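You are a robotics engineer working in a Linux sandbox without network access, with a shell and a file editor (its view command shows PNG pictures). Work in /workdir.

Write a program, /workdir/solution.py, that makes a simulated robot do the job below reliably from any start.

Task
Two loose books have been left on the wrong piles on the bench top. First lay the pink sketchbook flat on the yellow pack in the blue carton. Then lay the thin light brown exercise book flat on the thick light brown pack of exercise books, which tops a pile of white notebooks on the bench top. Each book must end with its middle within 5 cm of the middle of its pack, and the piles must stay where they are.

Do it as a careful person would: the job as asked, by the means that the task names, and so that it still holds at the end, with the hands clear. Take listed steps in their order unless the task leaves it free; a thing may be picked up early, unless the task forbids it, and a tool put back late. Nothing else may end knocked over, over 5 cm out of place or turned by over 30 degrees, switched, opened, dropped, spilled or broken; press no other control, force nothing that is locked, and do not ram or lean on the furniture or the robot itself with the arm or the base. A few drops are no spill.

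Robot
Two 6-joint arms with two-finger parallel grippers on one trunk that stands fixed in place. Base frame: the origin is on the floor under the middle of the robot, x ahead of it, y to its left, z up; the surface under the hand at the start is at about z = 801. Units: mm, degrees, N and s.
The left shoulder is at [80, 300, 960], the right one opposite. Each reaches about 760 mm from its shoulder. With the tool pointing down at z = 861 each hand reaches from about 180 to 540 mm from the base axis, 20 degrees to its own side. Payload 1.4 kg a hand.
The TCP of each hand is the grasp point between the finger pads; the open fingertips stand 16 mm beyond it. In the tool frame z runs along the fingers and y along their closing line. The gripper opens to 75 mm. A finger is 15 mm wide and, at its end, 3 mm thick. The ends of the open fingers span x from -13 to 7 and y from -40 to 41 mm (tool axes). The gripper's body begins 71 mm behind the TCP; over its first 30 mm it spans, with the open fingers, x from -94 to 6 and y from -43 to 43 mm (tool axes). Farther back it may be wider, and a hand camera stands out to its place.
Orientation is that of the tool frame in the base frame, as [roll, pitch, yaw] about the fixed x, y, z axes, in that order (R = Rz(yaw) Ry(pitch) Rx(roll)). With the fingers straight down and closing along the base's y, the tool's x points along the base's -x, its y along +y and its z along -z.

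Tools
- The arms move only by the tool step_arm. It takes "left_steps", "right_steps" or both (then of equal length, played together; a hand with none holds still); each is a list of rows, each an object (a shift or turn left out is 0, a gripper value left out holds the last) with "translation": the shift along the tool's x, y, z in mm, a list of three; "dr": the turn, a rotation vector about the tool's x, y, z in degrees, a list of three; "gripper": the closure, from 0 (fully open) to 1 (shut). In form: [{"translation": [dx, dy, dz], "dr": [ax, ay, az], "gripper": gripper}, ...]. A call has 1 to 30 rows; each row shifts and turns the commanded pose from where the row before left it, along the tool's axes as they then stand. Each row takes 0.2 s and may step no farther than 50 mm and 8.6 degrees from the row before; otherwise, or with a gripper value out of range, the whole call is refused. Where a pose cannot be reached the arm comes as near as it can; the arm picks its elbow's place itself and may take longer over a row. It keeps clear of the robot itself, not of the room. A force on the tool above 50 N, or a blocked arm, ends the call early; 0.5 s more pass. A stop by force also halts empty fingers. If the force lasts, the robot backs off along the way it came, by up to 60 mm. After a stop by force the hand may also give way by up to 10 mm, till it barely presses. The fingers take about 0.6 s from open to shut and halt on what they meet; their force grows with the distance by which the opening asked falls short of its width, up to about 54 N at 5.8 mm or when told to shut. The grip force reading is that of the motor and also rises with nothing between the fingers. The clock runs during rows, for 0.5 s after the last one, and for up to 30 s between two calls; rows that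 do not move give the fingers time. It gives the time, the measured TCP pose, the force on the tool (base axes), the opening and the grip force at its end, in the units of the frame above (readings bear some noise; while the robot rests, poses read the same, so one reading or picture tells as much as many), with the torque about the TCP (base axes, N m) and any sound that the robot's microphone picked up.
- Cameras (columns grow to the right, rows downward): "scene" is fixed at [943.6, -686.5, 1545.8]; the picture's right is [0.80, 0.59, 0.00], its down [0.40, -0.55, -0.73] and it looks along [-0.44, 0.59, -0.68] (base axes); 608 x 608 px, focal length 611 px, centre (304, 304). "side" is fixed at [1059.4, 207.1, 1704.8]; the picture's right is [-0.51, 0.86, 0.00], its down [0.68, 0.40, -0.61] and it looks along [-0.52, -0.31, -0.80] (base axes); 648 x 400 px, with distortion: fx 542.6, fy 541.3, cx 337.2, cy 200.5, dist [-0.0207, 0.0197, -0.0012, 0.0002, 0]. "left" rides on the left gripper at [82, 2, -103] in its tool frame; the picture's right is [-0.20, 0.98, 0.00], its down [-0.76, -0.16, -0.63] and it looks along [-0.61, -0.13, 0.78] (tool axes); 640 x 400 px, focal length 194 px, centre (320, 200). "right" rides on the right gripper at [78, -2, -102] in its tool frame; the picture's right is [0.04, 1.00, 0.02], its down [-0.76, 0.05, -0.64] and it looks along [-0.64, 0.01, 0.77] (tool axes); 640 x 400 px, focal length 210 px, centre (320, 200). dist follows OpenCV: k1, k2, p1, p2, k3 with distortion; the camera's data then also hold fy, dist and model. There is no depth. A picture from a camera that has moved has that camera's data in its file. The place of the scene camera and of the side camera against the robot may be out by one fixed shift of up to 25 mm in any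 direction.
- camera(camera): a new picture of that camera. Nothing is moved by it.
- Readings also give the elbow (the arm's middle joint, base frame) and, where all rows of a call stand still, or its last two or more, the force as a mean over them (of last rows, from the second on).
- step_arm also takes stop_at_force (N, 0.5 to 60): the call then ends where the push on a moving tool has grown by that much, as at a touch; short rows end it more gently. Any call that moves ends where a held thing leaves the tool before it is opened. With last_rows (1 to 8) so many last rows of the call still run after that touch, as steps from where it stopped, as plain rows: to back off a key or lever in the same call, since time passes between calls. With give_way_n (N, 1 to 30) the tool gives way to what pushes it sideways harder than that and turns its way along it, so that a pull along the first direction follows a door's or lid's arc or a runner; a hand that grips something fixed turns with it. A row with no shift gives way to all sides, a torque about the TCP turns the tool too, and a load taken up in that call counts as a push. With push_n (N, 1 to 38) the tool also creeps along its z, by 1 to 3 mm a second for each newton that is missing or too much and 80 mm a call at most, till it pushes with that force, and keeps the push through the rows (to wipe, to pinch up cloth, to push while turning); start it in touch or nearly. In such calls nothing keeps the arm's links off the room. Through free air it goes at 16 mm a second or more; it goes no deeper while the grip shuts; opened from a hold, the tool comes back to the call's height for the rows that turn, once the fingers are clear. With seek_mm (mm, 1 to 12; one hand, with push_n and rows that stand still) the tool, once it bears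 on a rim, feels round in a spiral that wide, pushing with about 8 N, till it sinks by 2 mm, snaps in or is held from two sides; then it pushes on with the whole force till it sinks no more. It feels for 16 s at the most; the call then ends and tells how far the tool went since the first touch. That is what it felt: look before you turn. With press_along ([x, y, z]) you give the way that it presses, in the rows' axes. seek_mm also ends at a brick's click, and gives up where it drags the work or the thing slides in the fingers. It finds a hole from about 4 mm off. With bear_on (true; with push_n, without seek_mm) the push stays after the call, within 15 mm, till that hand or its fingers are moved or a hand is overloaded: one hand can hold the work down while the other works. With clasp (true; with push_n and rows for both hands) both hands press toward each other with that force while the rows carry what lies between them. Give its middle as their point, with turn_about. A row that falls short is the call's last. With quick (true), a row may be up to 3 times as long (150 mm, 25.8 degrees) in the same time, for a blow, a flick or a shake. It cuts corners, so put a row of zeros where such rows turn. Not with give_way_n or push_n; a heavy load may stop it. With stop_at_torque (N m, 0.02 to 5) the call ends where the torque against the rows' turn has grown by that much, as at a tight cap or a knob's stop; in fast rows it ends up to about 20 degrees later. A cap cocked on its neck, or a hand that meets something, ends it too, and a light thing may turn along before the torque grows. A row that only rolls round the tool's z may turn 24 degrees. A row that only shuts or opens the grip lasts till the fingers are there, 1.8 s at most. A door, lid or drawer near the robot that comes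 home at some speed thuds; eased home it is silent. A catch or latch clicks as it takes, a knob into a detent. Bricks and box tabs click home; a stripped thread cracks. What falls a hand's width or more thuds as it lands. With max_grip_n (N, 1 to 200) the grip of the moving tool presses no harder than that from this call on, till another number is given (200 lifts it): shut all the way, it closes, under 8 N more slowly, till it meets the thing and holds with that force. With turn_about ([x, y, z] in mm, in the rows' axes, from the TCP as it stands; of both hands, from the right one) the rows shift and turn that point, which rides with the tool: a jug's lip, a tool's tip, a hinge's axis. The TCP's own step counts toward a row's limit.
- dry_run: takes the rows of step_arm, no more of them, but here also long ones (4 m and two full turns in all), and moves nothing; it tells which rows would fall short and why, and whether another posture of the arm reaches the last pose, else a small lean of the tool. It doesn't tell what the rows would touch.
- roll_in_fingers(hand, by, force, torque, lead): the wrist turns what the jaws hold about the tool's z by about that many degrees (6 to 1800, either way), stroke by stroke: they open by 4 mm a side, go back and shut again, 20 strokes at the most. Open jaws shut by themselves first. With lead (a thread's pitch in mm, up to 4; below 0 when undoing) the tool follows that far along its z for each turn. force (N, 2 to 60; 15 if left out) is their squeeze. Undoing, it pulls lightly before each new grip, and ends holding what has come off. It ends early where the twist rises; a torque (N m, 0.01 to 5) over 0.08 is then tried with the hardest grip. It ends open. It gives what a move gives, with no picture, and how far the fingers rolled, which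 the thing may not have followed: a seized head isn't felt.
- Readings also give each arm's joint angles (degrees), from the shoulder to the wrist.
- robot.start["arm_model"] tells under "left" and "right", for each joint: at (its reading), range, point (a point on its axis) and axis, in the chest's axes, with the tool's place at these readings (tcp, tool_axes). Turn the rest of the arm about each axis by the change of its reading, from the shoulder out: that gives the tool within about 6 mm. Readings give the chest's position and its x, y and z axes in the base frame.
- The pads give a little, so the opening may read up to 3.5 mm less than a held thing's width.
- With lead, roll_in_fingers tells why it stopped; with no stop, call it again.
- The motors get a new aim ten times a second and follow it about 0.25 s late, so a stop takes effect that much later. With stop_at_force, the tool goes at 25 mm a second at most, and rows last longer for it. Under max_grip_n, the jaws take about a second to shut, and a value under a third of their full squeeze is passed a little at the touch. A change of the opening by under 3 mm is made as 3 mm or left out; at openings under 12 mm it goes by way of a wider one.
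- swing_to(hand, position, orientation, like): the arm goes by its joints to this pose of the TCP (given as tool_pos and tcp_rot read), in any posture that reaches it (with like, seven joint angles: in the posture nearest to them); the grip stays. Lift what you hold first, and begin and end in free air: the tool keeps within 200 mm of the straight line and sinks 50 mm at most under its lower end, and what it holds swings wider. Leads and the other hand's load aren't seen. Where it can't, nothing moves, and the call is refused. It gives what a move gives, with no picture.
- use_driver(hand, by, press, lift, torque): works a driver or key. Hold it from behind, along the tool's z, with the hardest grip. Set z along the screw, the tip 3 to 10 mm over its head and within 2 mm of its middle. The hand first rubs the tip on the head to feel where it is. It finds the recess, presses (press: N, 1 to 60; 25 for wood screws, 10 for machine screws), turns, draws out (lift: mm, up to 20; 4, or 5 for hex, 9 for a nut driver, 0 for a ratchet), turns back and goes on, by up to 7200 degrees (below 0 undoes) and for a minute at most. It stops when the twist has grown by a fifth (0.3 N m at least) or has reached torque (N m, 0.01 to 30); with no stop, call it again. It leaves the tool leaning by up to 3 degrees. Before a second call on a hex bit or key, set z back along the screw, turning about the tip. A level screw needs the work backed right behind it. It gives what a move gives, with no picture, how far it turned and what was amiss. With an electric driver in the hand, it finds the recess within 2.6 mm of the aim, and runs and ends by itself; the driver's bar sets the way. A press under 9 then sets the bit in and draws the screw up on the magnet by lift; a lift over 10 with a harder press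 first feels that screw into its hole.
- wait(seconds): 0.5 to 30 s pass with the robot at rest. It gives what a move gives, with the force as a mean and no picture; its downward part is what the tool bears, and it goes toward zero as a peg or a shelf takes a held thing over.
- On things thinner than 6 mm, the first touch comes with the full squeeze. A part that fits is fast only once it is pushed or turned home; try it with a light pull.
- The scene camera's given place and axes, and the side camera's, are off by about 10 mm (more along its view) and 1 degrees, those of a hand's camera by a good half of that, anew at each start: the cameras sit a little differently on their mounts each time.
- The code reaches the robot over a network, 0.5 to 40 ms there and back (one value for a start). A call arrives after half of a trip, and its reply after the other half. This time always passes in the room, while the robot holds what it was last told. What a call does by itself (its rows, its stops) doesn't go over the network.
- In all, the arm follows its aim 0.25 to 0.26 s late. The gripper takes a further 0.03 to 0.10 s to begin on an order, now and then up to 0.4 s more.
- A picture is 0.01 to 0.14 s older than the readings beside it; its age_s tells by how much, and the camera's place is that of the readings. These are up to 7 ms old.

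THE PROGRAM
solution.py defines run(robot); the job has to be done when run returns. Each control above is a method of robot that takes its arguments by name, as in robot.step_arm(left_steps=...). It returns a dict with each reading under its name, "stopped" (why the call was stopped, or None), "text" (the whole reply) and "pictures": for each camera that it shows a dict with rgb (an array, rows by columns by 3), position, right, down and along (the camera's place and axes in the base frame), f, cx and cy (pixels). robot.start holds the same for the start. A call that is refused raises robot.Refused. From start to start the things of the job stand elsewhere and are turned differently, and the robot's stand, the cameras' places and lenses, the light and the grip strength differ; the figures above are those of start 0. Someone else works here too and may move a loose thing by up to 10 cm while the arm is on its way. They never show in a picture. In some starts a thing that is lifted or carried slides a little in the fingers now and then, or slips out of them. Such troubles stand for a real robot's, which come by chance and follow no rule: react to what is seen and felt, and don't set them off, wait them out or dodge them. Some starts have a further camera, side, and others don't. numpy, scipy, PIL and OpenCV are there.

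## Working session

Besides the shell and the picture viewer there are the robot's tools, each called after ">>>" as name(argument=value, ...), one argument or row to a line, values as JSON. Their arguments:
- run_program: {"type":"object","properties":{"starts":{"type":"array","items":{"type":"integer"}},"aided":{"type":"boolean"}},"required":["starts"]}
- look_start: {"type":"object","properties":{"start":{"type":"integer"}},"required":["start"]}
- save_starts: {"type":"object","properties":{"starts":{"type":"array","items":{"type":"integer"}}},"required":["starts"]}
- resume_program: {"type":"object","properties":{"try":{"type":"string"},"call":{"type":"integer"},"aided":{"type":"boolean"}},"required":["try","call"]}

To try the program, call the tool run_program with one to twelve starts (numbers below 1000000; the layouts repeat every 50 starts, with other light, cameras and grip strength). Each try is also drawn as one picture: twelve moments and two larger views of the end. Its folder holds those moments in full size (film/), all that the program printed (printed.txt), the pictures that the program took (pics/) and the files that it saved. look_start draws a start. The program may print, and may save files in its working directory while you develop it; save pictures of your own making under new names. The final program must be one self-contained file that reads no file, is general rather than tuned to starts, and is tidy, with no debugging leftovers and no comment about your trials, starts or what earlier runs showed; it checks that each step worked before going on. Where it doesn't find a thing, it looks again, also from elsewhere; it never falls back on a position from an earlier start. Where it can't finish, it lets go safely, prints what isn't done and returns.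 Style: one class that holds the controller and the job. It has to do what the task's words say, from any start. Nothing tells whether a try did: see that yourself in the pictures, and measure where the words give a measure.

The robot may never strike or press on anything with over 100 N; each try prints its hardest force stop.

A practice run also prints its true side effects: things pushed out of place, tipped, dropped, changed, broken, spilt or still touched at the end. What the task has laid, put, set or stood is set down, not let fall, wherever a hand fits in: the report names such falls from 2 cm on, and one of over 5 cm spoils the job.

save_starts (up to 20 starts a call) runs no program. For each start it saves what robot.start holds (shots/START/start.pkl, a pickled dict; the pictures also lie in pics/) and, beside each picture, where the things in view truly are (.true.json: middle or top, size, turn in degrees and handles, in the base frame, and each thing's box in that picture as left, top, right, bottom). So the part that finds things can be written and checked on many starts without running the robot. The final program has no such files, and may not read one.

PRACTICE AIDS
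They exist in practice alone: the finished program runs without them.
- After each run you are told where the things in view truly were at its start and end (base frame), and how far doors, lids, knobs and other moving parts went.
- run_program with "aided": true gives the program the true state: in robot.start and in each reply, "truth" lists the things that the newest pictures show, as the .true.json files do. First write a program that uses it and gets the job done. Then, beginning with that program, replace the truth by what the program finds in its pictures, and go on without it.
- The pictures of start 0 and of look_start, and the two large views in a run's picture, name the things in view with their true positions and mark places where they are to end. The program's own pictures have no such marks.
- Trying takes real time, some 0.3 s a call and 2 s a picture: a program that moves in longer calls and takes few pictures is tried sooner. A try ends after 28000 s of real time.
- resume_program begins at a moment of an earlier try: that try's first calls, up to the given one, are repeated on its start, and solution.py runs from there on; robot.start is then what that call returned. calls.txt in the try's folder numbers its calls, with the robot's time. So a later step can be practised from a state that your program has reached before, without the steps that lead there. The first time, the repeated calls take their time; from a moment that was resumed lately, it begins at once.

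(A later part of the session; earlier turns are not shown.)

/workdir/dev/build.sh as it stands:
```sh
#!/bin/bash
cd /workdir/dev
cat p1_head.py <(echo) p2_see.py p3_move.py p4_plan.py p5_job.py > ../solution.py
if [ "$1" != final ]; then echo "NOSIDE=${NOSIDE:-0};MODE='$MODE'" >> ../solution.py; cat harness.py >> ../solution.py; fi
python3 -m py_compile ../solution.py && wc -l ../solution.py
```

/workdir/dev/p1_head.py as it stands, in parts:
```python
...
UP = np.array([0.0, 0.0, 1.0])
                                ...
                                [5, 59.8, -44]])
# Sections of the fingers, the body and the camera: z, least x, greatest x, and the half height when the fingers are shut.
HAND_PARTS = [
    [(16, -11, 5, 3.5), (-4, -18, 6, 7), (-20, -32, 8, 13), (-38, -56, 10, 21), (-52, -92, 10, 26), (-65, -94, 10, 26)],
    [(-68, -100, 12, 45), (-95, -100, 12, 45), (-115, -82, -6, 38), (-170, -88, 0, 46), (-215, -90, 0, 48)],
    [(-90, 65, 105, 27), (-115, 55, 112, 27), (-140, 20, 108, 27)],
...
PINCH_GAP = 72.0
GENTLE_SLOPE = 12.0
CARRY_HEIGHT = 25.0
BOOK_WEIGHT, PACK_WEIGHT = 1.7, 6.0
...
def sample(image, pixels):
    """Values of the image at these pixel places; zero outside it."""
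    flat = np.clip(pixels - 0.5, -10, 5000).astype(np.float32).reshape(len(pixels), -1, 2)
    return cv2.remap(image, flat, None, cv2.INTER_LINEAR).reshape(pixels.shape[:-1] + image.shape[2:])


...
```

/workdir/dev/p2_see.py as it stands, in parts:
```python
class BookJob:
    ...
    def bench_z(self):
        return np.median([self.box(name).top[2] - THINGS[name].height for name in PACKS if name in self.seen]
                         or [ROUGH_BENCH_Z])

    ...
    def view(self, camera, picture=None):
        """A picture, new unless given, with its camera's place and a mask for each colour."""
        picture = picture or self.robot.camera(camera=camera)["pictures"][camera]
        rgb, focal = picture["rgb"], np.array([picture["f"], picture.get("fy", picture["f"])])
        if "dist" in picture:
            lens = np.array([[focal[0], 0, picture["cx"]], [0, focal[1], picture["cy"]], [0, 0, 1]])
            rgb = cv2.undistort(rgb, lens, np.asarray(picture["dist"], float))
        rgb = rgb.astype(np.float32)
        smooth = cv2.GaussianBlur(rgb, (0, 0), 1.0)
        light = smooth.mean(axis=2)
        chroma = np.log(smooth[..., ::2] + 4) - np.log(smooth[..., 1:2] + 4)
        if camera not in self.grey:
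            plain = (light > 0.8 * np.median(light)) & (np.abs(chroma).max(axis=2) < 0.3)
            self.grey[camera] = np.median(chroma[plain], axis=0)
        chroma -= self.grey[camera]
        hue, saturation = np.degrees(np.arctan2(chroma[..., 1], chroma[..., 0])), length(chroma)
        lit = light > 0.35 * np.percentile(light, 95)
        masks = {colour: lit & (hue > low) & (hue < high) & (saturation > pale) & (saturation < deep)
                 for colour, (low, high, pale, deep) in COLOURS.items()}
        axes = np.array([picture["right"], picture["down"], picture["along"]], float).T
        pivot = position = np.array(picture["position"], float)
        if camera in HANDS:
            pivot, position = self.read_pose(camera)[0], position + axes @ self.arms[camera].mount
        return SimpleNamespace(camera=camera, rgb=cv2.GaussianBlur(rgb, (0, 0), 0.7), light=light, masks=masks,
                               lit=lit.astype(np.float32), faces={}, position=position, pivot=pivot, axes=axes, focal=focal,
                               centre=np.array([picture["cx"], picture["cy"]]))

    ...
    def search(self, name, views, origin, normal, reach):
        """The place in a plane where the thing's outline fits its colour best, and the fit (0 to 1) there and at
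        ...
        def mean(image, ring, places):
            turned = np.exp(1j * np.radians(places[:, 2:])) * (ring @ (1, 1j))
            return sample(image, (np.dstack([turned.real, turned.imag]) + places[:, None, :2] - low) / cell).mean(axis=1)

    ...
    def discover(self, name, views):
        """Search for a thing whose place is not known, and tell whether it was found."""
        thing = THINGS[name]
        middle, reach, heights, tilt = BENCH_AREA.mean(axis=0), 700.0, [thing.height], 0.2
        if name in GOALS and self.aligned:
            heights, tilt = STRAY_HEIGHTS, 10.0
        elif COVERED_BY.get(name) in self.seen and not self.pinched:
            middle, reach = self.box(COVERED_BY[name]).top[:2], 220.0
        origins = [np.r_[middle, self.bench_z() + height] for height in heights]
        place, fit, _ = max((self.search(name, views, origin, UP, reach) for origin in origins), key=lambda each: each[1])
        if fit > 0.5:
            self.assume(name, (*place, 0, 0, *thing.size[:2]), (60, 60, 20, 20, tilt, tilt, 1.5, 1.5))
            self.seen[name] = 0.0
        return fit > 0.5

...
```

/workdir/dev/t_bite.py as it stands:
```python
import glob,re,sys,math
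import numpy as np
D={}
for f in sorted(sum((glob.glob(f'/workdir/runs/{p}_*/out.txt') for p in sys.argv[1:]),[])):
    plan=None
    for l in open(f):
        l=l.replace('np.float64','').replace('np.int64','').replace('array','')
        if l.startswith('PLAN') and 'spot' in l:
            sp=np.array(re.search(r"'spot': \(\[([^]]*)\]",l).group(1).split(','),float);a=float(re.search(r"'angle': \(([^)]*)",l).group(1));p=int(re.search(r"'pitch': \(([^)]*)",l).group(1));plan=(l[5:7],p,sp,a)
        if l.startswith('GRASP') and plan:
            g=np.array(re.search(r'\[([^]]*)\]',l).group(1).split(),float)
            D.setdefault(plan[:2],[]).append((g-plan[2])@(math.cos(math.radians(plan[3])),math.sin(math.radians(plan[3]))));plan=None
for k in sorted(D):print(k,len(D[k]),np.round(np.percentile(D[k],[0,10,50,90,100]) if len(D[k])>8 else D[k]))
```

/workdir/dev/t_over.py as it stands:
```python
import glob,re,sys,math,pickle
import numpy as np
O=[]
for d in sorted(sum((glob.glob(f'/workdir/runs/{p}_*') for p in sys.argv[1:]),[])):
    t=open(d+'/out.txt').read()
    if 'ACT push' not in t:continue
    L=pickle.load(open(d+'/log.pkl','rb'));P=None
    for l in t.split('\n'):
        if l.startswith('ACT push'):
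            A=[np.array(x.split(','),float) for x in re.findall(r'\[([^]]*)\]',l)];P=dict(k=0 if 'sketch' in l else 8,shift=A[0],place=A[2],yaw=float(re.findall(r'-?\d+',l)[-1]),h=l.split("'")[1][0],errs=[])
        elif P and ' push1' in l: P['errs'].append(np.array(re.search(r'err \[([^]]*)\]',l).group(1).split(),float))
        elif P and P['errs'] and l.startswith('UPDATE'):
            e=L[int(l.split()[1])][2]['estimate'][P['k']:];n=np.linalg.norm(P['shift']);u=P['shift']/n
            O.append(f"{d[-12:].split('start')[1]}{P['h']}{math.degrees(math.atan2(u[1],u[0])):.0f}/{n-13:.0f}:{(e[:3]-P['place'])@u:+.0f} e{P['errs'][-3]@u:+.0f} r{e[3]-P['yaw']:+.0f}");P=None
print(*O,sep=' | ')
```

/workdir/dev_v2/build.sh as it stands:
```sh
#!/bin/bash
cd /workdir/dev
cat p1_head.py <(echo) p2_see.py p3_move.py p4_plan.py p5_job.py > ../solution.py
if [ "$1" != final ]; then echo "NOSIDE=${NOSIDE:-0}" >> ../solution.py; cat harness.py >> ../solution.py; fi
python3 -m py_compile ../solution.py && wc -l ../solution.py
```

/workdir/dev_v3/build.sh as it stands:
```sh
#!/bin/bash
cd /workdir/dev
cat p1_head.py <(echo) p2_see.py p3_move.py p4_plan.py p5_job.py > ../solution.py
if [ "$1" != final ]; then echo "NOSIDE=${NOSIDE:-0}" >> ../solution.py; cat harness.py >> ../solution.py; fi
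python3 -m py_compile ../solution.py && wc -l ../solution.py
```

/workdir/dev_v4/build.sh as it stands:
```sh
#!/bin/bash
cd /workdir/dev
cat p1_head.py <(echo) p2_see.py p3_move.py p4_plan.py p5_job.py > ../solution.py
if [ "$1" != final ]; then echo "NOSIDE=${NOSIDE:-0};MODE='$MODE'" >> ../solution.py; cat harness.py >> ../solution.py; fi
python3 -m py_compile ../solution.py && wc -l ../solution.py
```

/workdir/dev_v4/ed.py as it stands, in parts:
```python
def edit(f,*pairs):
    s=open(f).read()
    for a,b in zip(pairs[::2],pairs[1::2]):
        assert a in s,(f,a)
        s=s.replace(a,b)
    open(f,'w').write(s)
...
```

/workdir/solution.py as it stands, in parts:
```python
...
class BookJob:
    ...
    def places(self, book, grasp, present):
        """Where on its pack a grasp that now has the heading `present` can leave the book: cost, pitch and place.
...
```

```bash
cd /workdir/dev && cat p3_move.py p4_plan.py
```

```text
    # ---- moving ----

    def reset_aim(self, hand):
        """Set the motors' aim, which cannot be read, to the pose that the hand has."""
        arm, readings = self.arms[hand], self.readings
        arm.aim = self.read_pose(hand)
        arm.joints = arm_joints(hand, arm.aim)
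        arm.lead, arm.force = np.zeros(6), np.zeros(3)
        with contextlib.suppress(self.robot.Refused):
            self.readings = self.robot.swing_to(hand=hand, position=readings[hand + "_tool_pos"],
                                                orientation=readings[hand + "_tcp_rot"],
                                                like=readings[hand + "_joint angles"])

    def drive(self, hand, path, gap=None, force=None):
        """Follow a path of joint angles while the gap and the force at the fingertips go over to new values.

        The motors aim beyond the path by what friction and the force take from the soft joints."""
        arm, rows = self.arms[hand], []
        gaps = np.linspace(arm.gap, arm.gap if gap is None else gap, len(path) + 1)[1:]
        forces = np.linspace(arm.force, arm.force if force is None else force, len(path) + 1)[1:]
        for joints, opening, push in zip(path, gaps, forces):
            arm.lead = np.clip(arm.lead + 3 * (joints - arm.joints), np.minimum(arm.lead, -JOINT_FRICTION),
                               np.maximum(arm.lead, JOINT_FRICTION))
            arm.joints, arm.gap, arm.force = joints, opening, push
            motors = np.clip(joints + arm.lead + joint_give(hand, joints, push), JOINT_LOW, JOINT_HIGH)
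            for aim in straight_path(arm.aim, arm_pose(hand, motors), 48, 8.4):
                rows.append({"translation": ((aim[0] - arm.aim[0]) @ arm.aim[1]).tolist(),
                             "dr": spin_between(arm.aim[1], aim[1]).tolist(), "gripper": float(1 - opening / FULL_GAP)})
                arm.aim = aim
        for first in range(0, len(rows), 30):
            self.readings = self.robot.step_arm(**{hand + "_steps": rows[first:first + 30]})
            if self.readings["stopped"] or "out of reach" in self.readings["text"]:
                self.reset_aim(hand)
                raise RuntimeError(f"the {hand} arm fell short: {self.readings['stopped'] or 'out of reach'}")

    def as_read(self, hand, pose):
        """What the tool's pose reads when it truly is `pose`."""
        shift, rotation = self.arms[hand].error
        axes = pose[1] @ rotation.T
        return pose[0] - axes @ shift, axes

    def true_pose(self, hand):
        (position, axes), (shift, rotation) = self.read_pose(hand), self.arms[hand].error
        return position + axes @ shift, axes @ rotation

    def move(self, hand, pose, step=20.0, gap=None, force=None):
        poses = straight_path(arm_pose(hand, self.arms[hand].joints), self.as_read(hand, pose), step, step / 4)
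        self.drive(hand, [arm_joints(hand, each) for each in poses], gap, force)

    def grip(self, hand, gap):
        """Set the gap, give the fingers time and return the gap that they reach."""
        self.arms[hand].gap = gap
        self.drive(hand, [self.arms[hand].joints] * 3)
        return self.readings[hand + "_finger_gap"]

    def shortfall(self, hand):
        return length(self.read_pose(hand)[0] - arm_pose(hand, self.arms[hand].joints)[0])

    def settle(self, hand, within=3.0):
        """Push the motors' aim on until the joints have got where they should be."""
        arm = self.arms[hand]
        for _ in range(5):
            if self.shortfall(hand) < within:
                return
            missing = arm.joints - arm_joints(hand, self.read_pose(hand))
            arm.lead = np.clip(arm.lead + missing, -JOINT_FRICTION - 1, JOINT_FRICTION + 1)
            self.drive(hand, [arm.joints] * 2)
        if self.shortfall(hand) > 2.5 * within:
            raise RuntimeError(f"the {hand} hand rests on something")

    def swing(self, hand, *postures, gap=None):
        """Go through these joint angles, in free air."""
        path = [self.arms[hand].joints]
        for joints in postures:
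            count = len(straight_path(arm_pose(hand, path[-1]), arm_pose(hand, joints), 36, 7))
            path.extend(np.linspace(path[-1], joints, count + 1)[1:])
        self.drive(hand, path[1:], gap, np.zeros(3))

    def reach_out(self, hand, pose, gap):
        """Bring the tucked hand down to a pose near the piles."""
        joints = arm_joints(hand, pose)
        self.swing(hand, (joints[0], *TUCKED), raised(hand, joints), joints, gap=gap)

    def withdraw(self, hand):
        """Take the hand up and back from the piles."""
        joints = self.arms[hand].joints
        self.swing(hand, raised(hand, joints), (joints[0], *TUCKED), gap=FULL_GAP)

    # ---- planning ----

    def clearance(self, poses, gap, ignore=()):
        """Least distance of the hand from the bench, the things, and the wider piles and carton under the packs."""
        points = np.vstack([hand_points(pose, gap) for pose in poses])
        least = points[:, 2].min() - self.bench_z()
        for name in self.seen:
            box = self.box(name)
            aside, above = beyond_rim(box, points), points[:, 2] - box.top[2]
            if name not in ignore:
                least = min(least, np.maximum(aside, above).min())
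            if name in PACKS:
                least = min(least, np.maximum(aside - 42, above + 40).min())
        return least

    def obstacles(self, book, pack):
        """Points on the things that stand in the way of the book when it lies on this pack."""
        higher = [other for other in map(self.box, set(self.seen) - {book}) if other.top[2] > pack.top[2] + 3]
        return np.vstack([self.box("yellow pack").top + BASKET_HANDLE,
                          *(on_face(other, np.vstack([CORNERS, rim_points(15)[0]]) * other.size) for other in higher)])

    def setback_cost(self, pose):
        """The cost of going again to a pose like one that was tried before."""
        return sum(30 * max(1 - length(pose[0] - other[0]) / 100 - length(spin_between(pose[1], other[1])) / 60, 0)
                   for other in self.tried)

    def pinch_cost(self, book, hand, poses):
        """The cost of how tight it is to take or leave a book by these poses; infinite if it cannot be done."""
        if joint_margin(hand, poses.inside, poses.front, poses.shut, poses.look) < 5:
            return np.inf
        path = [poses.look, poses.front, *straight_path(poses.front, poses.inside, 16, 90)]
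        clearance = self.clearance(path, PINCH_GAP, [book])
        if clearance > LEAST_ROOM:
            clearance = min(clearance, self.clearance([poses.shut], THINGS[book].size[2], [book]))
        return tightness_cost(clearance) + self.setback_cost(poses.inside) if clearance > LEAST_ROOM else np.inf

    def grasps(self, book, box):
        """Ways to pinch the book at the place `box` where it stands out over its pack, the most promising first."""
        pack, goal = self.box(self.nearest_pack(box)), self.box(GOALS[book])
        entries, normals = rim_points(23)
        angles = [angle for angle in range(0, 360, 10) if abs(wrap(box.yaw + angle)) < 75]
        found = []
        for angle, roll, pitch in itertools.product(angles, (90, -90), (10, 17, 24, 31)):
            heading = wrap(box.yaw + angle)
            ahead, aside = turn("z", angle)[:2, :2].T
            spots = entries * box.size + BITE * ahead
            insets = (box.size / 2 - np.abs(spots)).min(axis=1)
            costs = (0.12 * np.abs(spots @ aside) + 150 * length(droop(book, spots))
                     + 1.2 * np.maximum(18 - insets, 0) + 0.7 * pitch)
            usable = (normals @ ahead < -0.5) & (insets > 10) & (beyond_rim(pack, on_face(box, spots)) > 0)
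            spots, costs = spots[usable], costs[usable]
            tips = on_face(box, spots)
            low = tips[:, None] + points_below_book(heading, pitch, roll)
            room = beyond_rim(pack, low).min(axis=1)
            offsets = length(ways_out(goal, low + goal.top - box.top, FINGER_ROOM)).min(axis=1)
            to_come = offset_cost(offsets) + tightness_cost(room)
            for k, hand in itertools.product(np.flatnonzero(room > LEAST_ROOM), HANDS):
                reach = tips[k] - arm_base(hand)
                bend = abs(heading - bearing(reach))
                if bend < 60:
                    cost = costs[k] + 0.15 * bend + 2 * (roll * HANDS[hand] < 0) + 0.03 * length(reach)
                    found.append(SimpleNamespace(cost=cost, promise=cost + to_come[k], hand=hand, spot=spots[k],
                                                 angle=angle, pitch=pitch, roll=roll, floor=pack.top[2]))
        return sorted(found, key=lambda grasp: grasp.promise)

    def places(self, book, grasp, present):
        """Where on its pack a grasp that now has the heading `present` can leave the book: cost, pitch and place.

        The lower finger has to come down beside the pack, or it would drag the book along as it leaves."""
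        box, goal = self.box(book), self.box(GOALS[book])
        direct, obstacles = bearing(goal.top - arm_base(grasp.hand)), self.obstacles(book, goal)
        away = towards(bearing(goal.top - obstacles[length(obstacles - goal.top).argmin()]))
        for pitch, heading in itertools.product((6, 12, 19, 26), present + np.arange(-90, 91, 10)):
            yaw = heading - grasp.angle
            low = goal.top + turn("z", yaw)[:, :2] @ grasp.spot + points_below_book(heading, pitch, grasp.roll)
            for dodge in (0, 15, 30):
                offsets, crowded = dodge * away + ways_out(goal, low + dodge * away, FINGER_ROOM), False
                for offset in offsets[beyond_rim(goal, goal.top + offsets) < -28]:
                    place = placed(box, goal.top + offset + UP * box.thickness, yaw)
                    room = beyond_rim(place, obstacles).min()
                    crowded |= room < BOOK_ROOM
                    cost = (0.6 * pitch + 0.1 * abs(heading - present) + 0.05 * abs(heading - direct)
                            + offset_cost(length(offset)) + 0.05 * max(BOOK_ROOM - room, 0) ** 2)
                    if book == "sketchbook":
                        cost += 0.4 * max(ROOM_FOR_EXERCISE_BOOK - beyond_rim(place, self.box("brown pack").top), 0)
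                    if room > 6:
                        yield cost, pitch, place
                if not crowded:
                    break

    def plan_lay(self, book, grasp, start):
        """The poses that carry the pinched book from `start` and set it down on its pack, or None."""
        hand, box, goal = grasp.hand, self.box(book), self.box(GOALS[book])
        present = bearing(start[1][:, 2])
        best, least = None, np.inf
        for cost, pitch, place in sorted(self.places(book, grasp, present), key=lambda way: way[0]):
            if cost > least - 1:
                break
            plan = pinch_poses(grasp, place, goal, pitch)
            plan.cost = cost + self.pinch_cost(book, hand, plan)
            if plan.cost >= least:
                continue
            height = fingertip(plan.over)[2] + max(grasp.floor - goal.top[2], 0)
            axes = tool_axes(present, slope_of(plan.over[1][:, 2]), grasp.roll)
            plan.lift = tip_pose(level(fingertip(start)) + height * UP, axes)
            path = [plan.lift, *straight_path(plan.lift, plan.over, 40, 15)]
            if joint_margin(hand, *path) > 5 and self.clearance(path, box.thickness, [book]) > 6:
                best, least = plan, plan.cost
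        return best

    def plan_grasp(self, book, box, limit=np.inf):
        """The best grasp that takes the book from the place `box` to its pack, or None."""
        pack, tried, found = self.box(self.nearest_pack(box)), set(), []
        for grasp in self.grasps(book, box):
            kind = (grasp.hand, grasp.roll, grasp.angle // 20, *np.round(grasp.spot / 30))
            if grasp.promise > limit or len(found) == 5:
                break
            if kind in tried:
                continue
            grasp.droop = droop(book, grasp.spot)
            poses = pinch_poses(grasp, box, pack, grasp.pitch)
            grasp.cost += self.pinch_cost(book, grasp.hand, poses)
            if grasp.cost < np.inf:
                tried.add(kind)
                grasp.lay = self.plan_lay(book, grasp, poses.shut)
                if grasp.lay:
                    grasp.cost += grasp.lay.cost
                    found.append(grasp)
        return cheapest(found)

    def stroke_cost(self, book, box, stroke):
        """The cost of how tight a stroke is; infinite if it cannot be done."""
        poses = [stroke.look] + [shifted(stroke.down, 5 * UP + share * stroke.shift) for share in (0, 0.5, 1)]
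        margin, points = joint_margin(stroke.hand, *poses), hand_points(stroke.down, stroke.gap)
        if margin < 3 or (beyond_rim(box, points[points[:, 2] < box.top[2] - 2]) < PUSH_RUN_UP).any():
            return np.inf
        clearance = self.clearance(poses, stroke.gap, [book])
        if clearance < 5:
            return np.inf
        return tightness_cost(clearance + 2) + 8 * max(10 - margin, 0) + self.setback_cost(stroke.down)

    def plan_stroke(self, book, box, spot, normal, distance):
        """How to push in the edge of the book at the place `box` at `spot`, and where that leaves it; else None.

        One finger rests on the book and so holds the other at the height of its edge, clear of the pack."""
        pack = self.box(self.nearest_pack(box))
        edge, inward = on_face(box, spot), -box.axes[:, :2] @ normal
        place, shift = pushed(box, edge, distance * inward), (distance + PUSH_RUN_UP) * inward
        if (beyond_rim(pack, place.top) > max(-25, beyond_rim(pack, box.top))
                or beyond_rim(place, self.obstacles(book, pack)).min() < 8):
            return None
        outer = edge - PUSH_RUN_UP * inward - box.thickness / 2 * UP
        options = []
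        for hand, span, skew in itertools.product(HANDS, PUSH_SPANS, range(-48, 49, 8)):
            direct = bearing(edge - arm_base(hand))
            bend = wrap(bearing(inward) + 90 - direct, 180) + skew
            across, gap = turn("z", skew) @ inward, span / math.cos(math.radians(skew))
            inner = outer + gap * across + box.thickness / 2 * UP + np.outer((0, 1), shift)
            loads = PUSH_PRESS * (inner - pack.top) + BOOK_WEIGHT * ([box.top, place.top] - pack.top)
            forward = -loads[:, 0].min() / (PUSH_PRESS + BOOK_WEIGHT + PACK_WEIGHT)
            if (gap > FULL_GAP or forward > TIPPING_LOAD or beyond_rim(pack, inner).max() > -5
                    or beyond_rim(box, inner[0]) > -13):
                continue
            for pitch in range(20, 41, 4):
                if -inward @ towards(direct + bend) > math.tan(math.radians(pitch)):
                    continue
                roll = math.degrees(box.thickness / 2 / gap / math.cos(math.radians(pitch)))
                axes = tool_axes(direct + bend, pitch, math.copysign(roll, across @ towards(direct + bend + 90)))
                down = (outer + inner[0]) / 2 - axes @ FINGERTIP_CORNER, axes
                cost = (0.4 * abs(skew) + 0.5 * abs(pitch - 36) + 0.1 * abs(bend) + 0.2 * distance
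                        + max(forward - 5, 0) + 5 * (10 - box.thickness))
                options.append(SimpleNamespace(cost=cost, hand=hand, gap=gap, down=down, shift=shift, place=place,
                                               look=shifted(down, 80 * UP - 55 * level(axes[:, 2]))))
        for stroke in options:
            stroke.cost += self.stroke_cost(book, box, stroke)
        return cheapest(options)

    def strokes(self, book, box):
        """Ways to push the book from the place `box` on its pack, the easiest first."""
        if not self.pack_under(book):
            return []
        found = [self.plan_stroke(book, box, (normal / 2 + share * normal[::-1]) * box.size, normal, distance)
                 for normal in rim_points(1)[1] for share in (-0.41, -0.3, -0.15, 0, 0.15, 0.3, 0.41)
                 for distance in (25, 40, 55, 75, 95)]
        return sorted(filter(None, found), key=lambda stroke: stroke.cost)

    def plan_push(self, book, box, limit=np.inf):
        """The best stroke that brings the book from the place `box` to its goal or lets it be pinched, or None."""
        goal, best = self.box(GOALS[book]), None
        for stroke in self.strokes(book, box):
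            if stroke.cost > limit:
                break
            miss = length(level(stroke.place.top - goal.top))
            grasp = self.plan_grasp(book, stroke.place, limit - stroke.cost)
            stroke.cost += miss if miss < WELL_CENTRED else grasp.cost if grasp else np.inf
            if stroke.cost < limit:
                best, limit = stroke, stroke.cost
        return best

    def plan(self, book):
        """What to do next with the book: a stroke, or else a grasp. Either may be None."""
        box = self.box(book)
        grasp = self.plan_grasp(book, box)
        if grasp:
            return self.plan_push(book, box, grasp.cost) if grasp.cost > EASY_GRASP else None, grasp
        detours = (stroke for stroke in self.strokes(book, box) if self.plan_push(book, stroke.place))
        return self.plan_push(book, box) or next(detours, None), None
```

```bash
cd /workdir/dev && cat p5_job.py; echo -----; cat harness.py; cat ed.py; cat brief.py; cat show.sh
```

```text
    # ---- the job ----

    def survey(self, hands, swing=20.0, calibrate=False):
        """Look over the piles from high up with these hands, tuck them in, and look with the fixed cameras."""
        views = []
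        for hand in hands:
            self.swing(hand, (-swing * HANDS[hand], *SURVEYING))
            views.append(self.view(hand))
            if calibrate:
                self.calibrate_mount(hand, [self.view(hand, self.robot.start["pictures"][hand]), views[-1]])
            self.swing(hand, (PARKING_SWING * HANDS[hand], *TUCKED))
        self.update([self.view(camera) for camera in self.fixed_cameras] + views)

    def find(self, book):
        """Make sure that the last look showed the book and its pack, and look from elsewhere if not."""
        for swing in (40.0, 0.0, 20.0, None):
            if self.seen.get(book, 0.0) > WELL_SEEN and GOALS[book] in self.seen:
                return True
            if swing is not None:
                self.seen.pop(book, None)
                self.survey(HANDS, swing)
        return False

    def come_close(self, hand, book, pose, gap):
        """Bring the hand near the book and look; tell how far the book lies from where it was, or None if too far."""
        before = self.box(book)
        self.reach_out(hand, pose, gap)
        self.grip(hand, gap)
        self.look(hand)
        after = self.box(book)
        if length(after.top - before.top) > 15 or abs(after.yaw - before.yaw) > 8 or self.seen[book] < WELL_SEEN:
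            return None
        return after.top - before.top

    def push(self, book, stroke):
        """Push the book along its pack by its edge."""
        hand = stroke.hand
        offset = self.come_close(hand, book, stroke.look, stroke.gap)
        if offset is None:
            return
        down, press = shifted(stroke.down, offset), -PUSH_PRESS * UP
        self.tried.append(down)
        self.move(hand, shifted(down, 35 * UP))
        self.move(hand, shifted(down, 16 * UP), 6)
        self.settle(hand)
        self.move(hand, down, 4)
        self.drive(hand, [self.arms[hand].joints] * 4, force=press)
        self.move(hand, shifted(down, stroke.shift), 4, force=press + PUSH_FORCE * stroke.shift / length(stroke.shift))
        self.drive(hand, [self.arms[hand].joints] * 3, force=np.zeros(3))
        self.move(hand, shifted(down, 0.8 * stroke.shift + 35 * UP), 8)

    def holds(self, hand, book):
        return 1.5 < self.readings[hand + "_finger_gap"] < THINGS[book].size[2] + 6

    def look_at_grasp(self, book, grasp, hanging=True):
        """Look at the held book and the packs, and put into `grasp` how the book truly sits in the fingers."""
        pose = self.true_pose(grasp.hand)
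        tip, heading, pitch = fingertip(pose), bearing(pose[1][:, 2]), slope_of(pose[1][:, 2])
        flat = turn("z", heading - grasp.angle)
        tilt = (spin_between(np.eye(3), pose[1] @ tool_axes(heading, 0, grasp.roll).T)
                + np.degrees(np.cross(UP, flat[:, :2] @ grasp.droop)))
        top = tip - spin(tilt) @ flat @ (*grasp.spot, -THINGS[book].size[2] / 2)
        self.assume(book, (*top, heading - grasp.angle, *tilt[:2]), (10, 10, 5, 6, 2.5, 2.5))
        self.update([self.view(camera) for camera in self.fixed_cameras])
        if self.seen[book] > 0.5:
            box = self.box(book)
            grasp.spot, grasp.angle = (tip - box.top) @ box.axes[:, :2], heading - box.yaw
            if hanging:
                grasp.droop = grasp.droop - box.axes[2, :2] - downhill(grasp, pitch)

    def let_go(self, book, hand, poses):
        """Lower the pinched edge while the fingers open, and draw them out."""
        self.arms[hand].gap = THINGS[book].size[2] + 4
        self.move(hand, poses.inside, length(poses.shut[0] - poses.inside[0]) / 8, gap=PINCH_GAP, force=np.zeros(3))
        self.held = None
        self.assume(book, poses.place, LAID_DOUBT)
        self.move(hand, poses.front, 8)

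    def pinch(self, book, grasp):
        """Take the book by the faces of its free edge, and tell whether it is held well."""
        hand, pack = grasp.hand, self.nearest_pack(self.box(book))
        poses = pinch_poses(grasp, self.box(book), self.box(pack), grasp.pitch)
        if self.come_close(hand, book, poses.look, PINCH_GAP) is None:
            return False
        poses = pinch_poses(grasp, self.box(book), self.box(pack), grasp.pitch)
        self.tried.append(poses.inside)
        for pose in (poses.front, poses.inside):
            self.move(hand, pose, 8)
            self.settle(hand)
        self.move(hand, poses.shut, length(poses.shut[0] - poses.inside[0]) / 8, gap=0.0)
        self.grip(hand, 0.0)
        if self.holds(hand, book):
            self.held, self.pinched = book, poses
            self.look_at_grasp(book, grasp, hanging=False)
            if (self.box(book).size / 2 - np.abs(grasp.spot)).min() > 4:
                return True
        self.let_go(book, hand, poses)
        return False

    def lay(self, book, grasp):
        """Carry the book over, look where it hangs over its pack, and set it down far edge first."""
        hand = grasp.hand
        plan = self.plan_lay(book, grasp, self.true_pose(hand)) or grasp.lay
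        for stage, step, near in (("lift", 10, 8), ("over", 20, 25)):
            for _ in range(3):
                pose = getattr(plan, stage)
                self.move(hand, pose, step, force=BOOK_WEIGHT * UP)
                self.settle(hand, 8)
                if not self.holds(hand, book):
                    raise RuntimeError(f"the {book} slipped out")
                self.look_at_grasp(book, grasp)
                plan = self.plan_lay(book, grasp, pose) or plan
                if length(fingertip(getattr(plan, stage)) - fingertip(pose)) < near:
                    break
        self.move(hand, plan.shut, 6)
        self.let_go(book, hand, plan)

    def back_off(self, hand):
        """Take a held book back to where it was pinched; else draw the fingers out and forget a book that fell."""
        if self.held and self.holds(hand, self.held):
            pose, back = self.true_pose(hand), self.pinched.shut
            height = max(pose[0][2], back[0][2]) + CARRY_HEIGHT
            for position, axes in (pose, back):
                self.move(hand, (level(position) + height * UP, axes), force=BOOK_WEIGHT * UP)
            self.move(hand, back, 6)
            self.let_go(self.held, hand, self.pinched)
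        else:
            self.seen.pop(self.held, None)
            self.held, pose = None, self.true_pose(hand)
            self.grip(hand, min(self.readings[hand + "_finger_gap"] + 10, FULL_GAP))
            self.move(hand, shifted(pose, -50 * pose[1][:, 2]), 8, force=np.zeros(3))

    def get_free(self, hand):
        """Back off after trouble, a second time if the first is cut short."""
        try:
            self.back_off(hand)
        except RuntimeError:
            self.back_off(hand)

    def distance_from_goal(self, book):
        if self.seen.get(book, 0.0) < WELL_SEEN or self.pack_under(book) != GOALS[book]:
            return np.inf
        return length(level(self.box(book).top - self.box(GOALS[book]).top))

    def put_right(self, book):
        """Work on the book, one action and one look at a time, until it is seen to lie on its pack."""
        self.tried = []
        for _ in range(8):
            if not self.find(book) or self.distance_from_goal(book) < WELL_CENTRED:
                break
            stroke, grasp = self.plan(book)
            if not (stroke or grasp):
                print(f"The hands cannot get at the {book}.")
                break
            hand = (stroke or grasp).hand
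            try:
                if stroke:
                    self.push(book, stroke)
                elif self.pinch(book, grasp):
                    self.lay(book, grasp)
            except RuntimeError as trouble:
                print(f"Starting over: {trouble}.")
                self.get_free(hand)
            self.withdraw(hand)
            self.survey([hand])
        return self.distance_from_goal(book) < CENTRED

    def run(self):
        """Lay the books in their order, go over both once more, and report what is not done."""
        try:
            for hand in HANDS:
                self.reset_aim(hand)
                (x, y, z), axes = self.read_pose(hand)
                self.move(hand, (np.array([min(x - 10, 300), y, max(z, 1000)]), axes), 30)
            self.survey(HANDS, calibrate=True)
            for book in 2 * list(GOALS):
                if not self.put_right(book):
                    break
        except (RuntimeError, self.robot.Refused) as trouble:
            print(f"Giving up: {trouble}.")
        for book, pack in GOALS.items():
            if self.distance_from_goal(book) >= CENTRED:
                print(f"Not done: the {book} does not lie flat on the middle of the {pack}.")


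def run(robot):
    BookJob(robot).run()
-----


def run(robot):
    import sys,pickle,traceback
    real=sys.stdout;sys.stdout=open('out.txt','w',buffering=1)
    np.set_printoptions(precision=1,suppress=True,linewidth=250)
    LOG=[];T={};BRIEF=[]
    def note(r):
        for x in r.get('truth') or []:
            n={'sketchbook':'sketchbook','exercise book':'exercise book','exercise book pack of six':'brown pack'}.get(x['name'])
            if x['name']=='small notebook pack of five' and x['size'][2]<33: n='yellow pack' if x['centre'][1]>50 else 'blue pack'
            if n:
                new=np.r_[np.array(x['centre'])+UP*x['size'][2]/2,x['yaw'],x['tilt']]
                if n not in T or np.abs(new-T[n]).max()>=2: print('      T',n,new);T[n]=new
    class R:
        start=robot.start;Refused=robot.Refused
        def __getattr__(s,k):
            def f(**kw):
                r=getattr(robot,k)(**kw);LOG.append((k,kw,r));note(r)
                if r.get('stopped'):print('STOPPED',r['stopped']);BRIEF.append('STOP')
                for kk in r:
                    if 'sound' in kk or 'heard' in kk:print('SOUND',r[kk])
                return r
            return f
    if NOSIDE: R.start=dict(robot.start,pictures={k:v for k,v in robot.start['pictures'].items() if k!='side'})
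    note(robot.start);LOG.append(('start',{},R.start))
    j=BookJob(R())
    def wrapm(name,after=None,before=None):
        f=getattr(j,name,None)
        if not f:return
        def g(*a,**k):
            if before:before(*a,**k)
            r=f(*a,**k)
            if after:after(r,*a,**k)
            return r
        setattr(j,name,g)
    def drv(r,h,path,*a,**k):
        w=arm_pose(h,j.arms[h].joints);p=j.read_pose(h);e=j.arms[h].error
        who=[f.name+str(f.lineno) for f in traceback.extract_stack() if f.name not in('g','drv','run')][-2:]
        print(f"  #{len(LOG)-1}",*who,h[0],'tip',p[0]+p[1]@e[0]+p[1]@e[1]@FINGERTIP,'err',p[0]-w[0],'dq',arm_joints(h,p)-j.arms[h].joints,'gap',j.readings[h+'_finger_gap'])
    def upd(r,views):
        LOG.append(('state',[v.camera for v in views],dict(estimate=j.estimate.copy(),seen=dict(j.seen),held=j.held,mount={h:j.arms[h].mount for h in HANDS})))
        print('UPDATE',len(LOG)-1,[v.camera for v in views],' '.join(f"{n[:2]}{(np.r_[j.box(n).top,j.box(n).yaw] if n not in T else np.r_[j.box(n).top-T[n][:3],wrap(j.box(n).yaw-T[n][3],90)]).round().astype(int)}{j.seen[n]:.1f}" for n in j.seen),j.estimate[SLOTS[views[-1].camera]])
    def preupd(views):
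        LOG.append(('pre',[v.camera for v in views],dict(estimate=j.estimate.copy(),covariance=j.covariance.copy(),seen=dict(j.seen),held=j.held,aligned=set(j.aligned),grey=dict(j.grey))))
    def pg(g,b,*a):
        print('PLAN',b,g and {k:(np.round(v,1) if k!='hand' else v) for k,v in vars(g).items() if k not in('stroke','lay','floor','droop')})
    def act(n):
        def f(b,*a,**k):
            n=='pinch' and pg(a[0],b);print('ACT',n,b,(a[0].hand,a[0].shift,a[0].down[0],round(bearing(a[0].down[1][:,2])),round(slope_of(a[0].down[1][:,2])),a[0].place.top,round(a[0].place.yaw)) if n=='push' else '');BRIEF.append(n+':'+str(b)[:2])
        return f
    wrapm('drive',drv);wrapm('update',upd,preupd);wrapm('look_at_grasp',lambda r,b,g,**k:print('GRASP',g.spot,round(wrap(g.angle)),np.degrees(g.droop)))
    for n in('push','pinch','lay'):wrapm(n,None,act(n))
    rng=np.random.default_rng(int(robot.start['pictures']['scene']['rgb'].sum()))
    if MODE=='drop':
        todo={list(GOALS)[rng.integers(2)]:rng.random()};lay=j.lay
        def lay2(book,grasp):
            if book in todo:
                f=todo.pop(book);h=grasp.hand;p=grasp.lay;BRIEF.append(f'DROP{f:.1f}')
                j.move(h,p.lift,10,force=BOOK_WEIGHT*UP);P=straight_path(p.lift,p.over,5,1);j.move(h,P[int(f*len(P))])
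                j.grip(h,45);j.move(h,shifted(j.true_pose(h),-40*j.true_pose(h)[1][:,2]));j.grip(h,0);raise RuntimeError('test drop')
            return lay(book,grasp)
        j.lay=lay2
    if MODE=='flip':
        pp=j.plan
        def flip(b):
            if BRIEF:return pp(b)
            box=j.box(b);n=max(rim_points(1)[1],key=lambda n:(box.axes[:,:2]@n)@(box.top-j.box('brown pack').top))
            S=[j.plan_stroke(b,box,(n/2+sh*n[::-1])*box.size,n,88) for sh in(0,-.08,.08,-.15,.15)]
            return (next(filter(None,S)),None) if any(S) else pp(b)
        j.plan=flip
    if MODE=='steep':
        gs,pl=j.grasps,j.places
        j.grasps=lambda b,box:[g for g in gs(b,box) if g.pitch==31]
        j.places=lambda *a:[w for w in pl(*a) if w[1]==26]
    try: j.run()
    except Exception: traceback.print_exc(file=sys.stdout);BRIEF.append('EXCEPTION')
    finally:
        pickle.dump(LOG,open('log.pkl','wb'));sys.stdout=real
        print(*BRIEF,[round(j.distance_from_goal(b)) if np.isfinite(j.distance_from_goal(b)) else None for b in GOALS])
def edit(f,*pairs):
    s=open(f).read()
    for a,b in zip(pairs[::2],pairs[1::2]):
        assert a in s,(f,a)
        s=s.replace(a,b)
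    open(f,'w').write(s)
def between(f,a,b,new):
    s=open(f).read();i=s.index(a);k=s.index(b,i) if b else len(s)
    open(f,'w').write(s[:i]+new+s[k:])
import sys,glob,re
for d in sorted(glob.glob(f'/workdir/runs/{sys.argv[1]}_*')):
    t=open(d+'/out.txt').read().split('\n');seen=set();o=[]
    for l in t:
        l=re.sub(r' +',' ',l).strip()
        if l.startswith('T ') and 'pack' in l:
            n=l.split('[')[0]
            if n in seen:o.append(l)
            seen.add(n)
        elif re.match('STOP|SOUND|Start|Not done|Trace|.*Error',l):o.append(l[:150])
    if o:print(d.split('/')[-1],*o[:8],sep='\n   ')
#!/bin/bash
cat /workdir/runs/$1/out.txt | sed 's/  */ /g; s/np.float64//g; s/np.int64//g; s/ dq \[[^]]*\]//; s/array//g' | grep -v -E "survey[0-9]+ swing|withdraw|<module>|come_close|settle" | cut -c1-200
```

```bash
cd /workdir/dev && python3 t_bite.py 025; python3 t_over.py 022 2>&1 | tail -20
python3 - <<'E'
from ed import *
edit('p1_head.py',
"""# Sections of the fingers, the body and the camera: z, least x, greatest x, and the half height when the fingers are shut.
HAND_PARTS = [
    [(16, -11, 5, 3.5), (-4, -18, 6, 7), (-20, -32, 8, 13), (-38, -56, 10, 21), (-52, -92, 10, 26), (-65, -94, 10, 26)],
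""",
"""# Sections of the shut fingers, the body and the camera: z, least x, greatest x and greatest y.
HAND_PARTS = [
    [(16, -11, 5, 3.5), (-4, -18, 6, 7), (-20, -32, 8, 13), (-38, -56, 10, 21), (-52, -92, 10, 26),
     (-65, -94, 10, 26)],
""",
"GENTLE_SLOPE = 12.0\n","GENTLE_SLOPE = 12.0  # of a book that rests on its far edge and does not slide\n")
edit('p2_see.py',
"""                               lit=lit.astype(np.float32), faces={}, position=position, pivot=pivot, axes=axes, focal=focal,
                               centre=np.array([picture["cx"], picture["cy"]]))""",
"""                               lit=lit.astype(np.float32), faces={}, position=position, pivot=pivot, axes=axes,
                               focal=focal, centre=np.array([picture["cx"], picture["cy"]]))""",
"""            return sample(image, (np.dstack([turned.real, turned.imag]) + places[:, None, :2] - low) / cell).mean(axis=1)""",
"""            cells = (np.dstack([turned.real, turned.imag]) + places[:, None, :2] - low) / cell
            return sample(image, cells).mean(axis=1)""",
"""        origins = [np.r_[middle, self.bench_z() + height] for height in heights]
        place, fit, _ = max((self.search(name, views, origin, UP, reach) for origin in origins), key=lambda each: each[1])
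""",
"""        finds = [self.search(name, views, np.r_[middle, self.bench_z() + height], UP, reach) for height in heights]
        place, fit, _ = max(finds, key=lambda each: each[1])
""")
E
./build.sh final; awk 'length>120 {print FILENAME": "FNR": "length}' ../solution.py
python3 - <<'E'
import ast,re,collections
s=open('/workdir/solution.py').read()
t=ast.parse(s)
names=[n.name for n in ast.walk(t) if isinstance(n,ast.FunctionDef)]
for n in t.body:
    if isinstance(n,ast.Assign):
        for x in ast.walk(n.targets[0]):
            if isinstance(x,ast.Name): names.append(x.id)
for n in names:
    if len(re.findall(r'\b'+n+r'\b',s))<2: print('unused',n)
# unused locals
for f in ast.walk(t):
    if isinstance(f,ast.FunctionDef):
        st={x.id for x in ast.walk(f) if isinstance(x,ast.Name) and isinstance(x.ctx,ast.Store)}|{a.arg for a in f.args.args}
        ld={x.id for x in ast.walk(f) if isinstance(x,ast.Name) and isinstance(x.ctx,ast.Load)}
        if st-ld-{'_'}: print(f.name,st-ld)
E
```

```text
('ex', 31) 4 [-6. -3.  0. -6.]
('sk', 31) 4 [ 0. -4. -1. -4.]
11416l-123/55:-15 e+5 r+12 | 2538l-91/40:+4 e+3 r-1 | 3621r-78/40:+8 e+7 r+1 | 4727l-94/40:+4 e+6 r-1 | 5818l-100/95:+11 e+10 r-0 | 6937r137/25:-1 e+6 r-2 | 7014l118/25:-1 e+4 r+1 | 8135r106/25:+0 e+6 r+0 | 9223l-88/40:+7 e+8 r+0
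1170 ../solution.py
unused __init__
```

```bash
cd /workdir/dev && rm -rf ../dev_v5 && cp -r . ../dev_v5 && ./build.sh
```

```text
1251 ../solution.py
```

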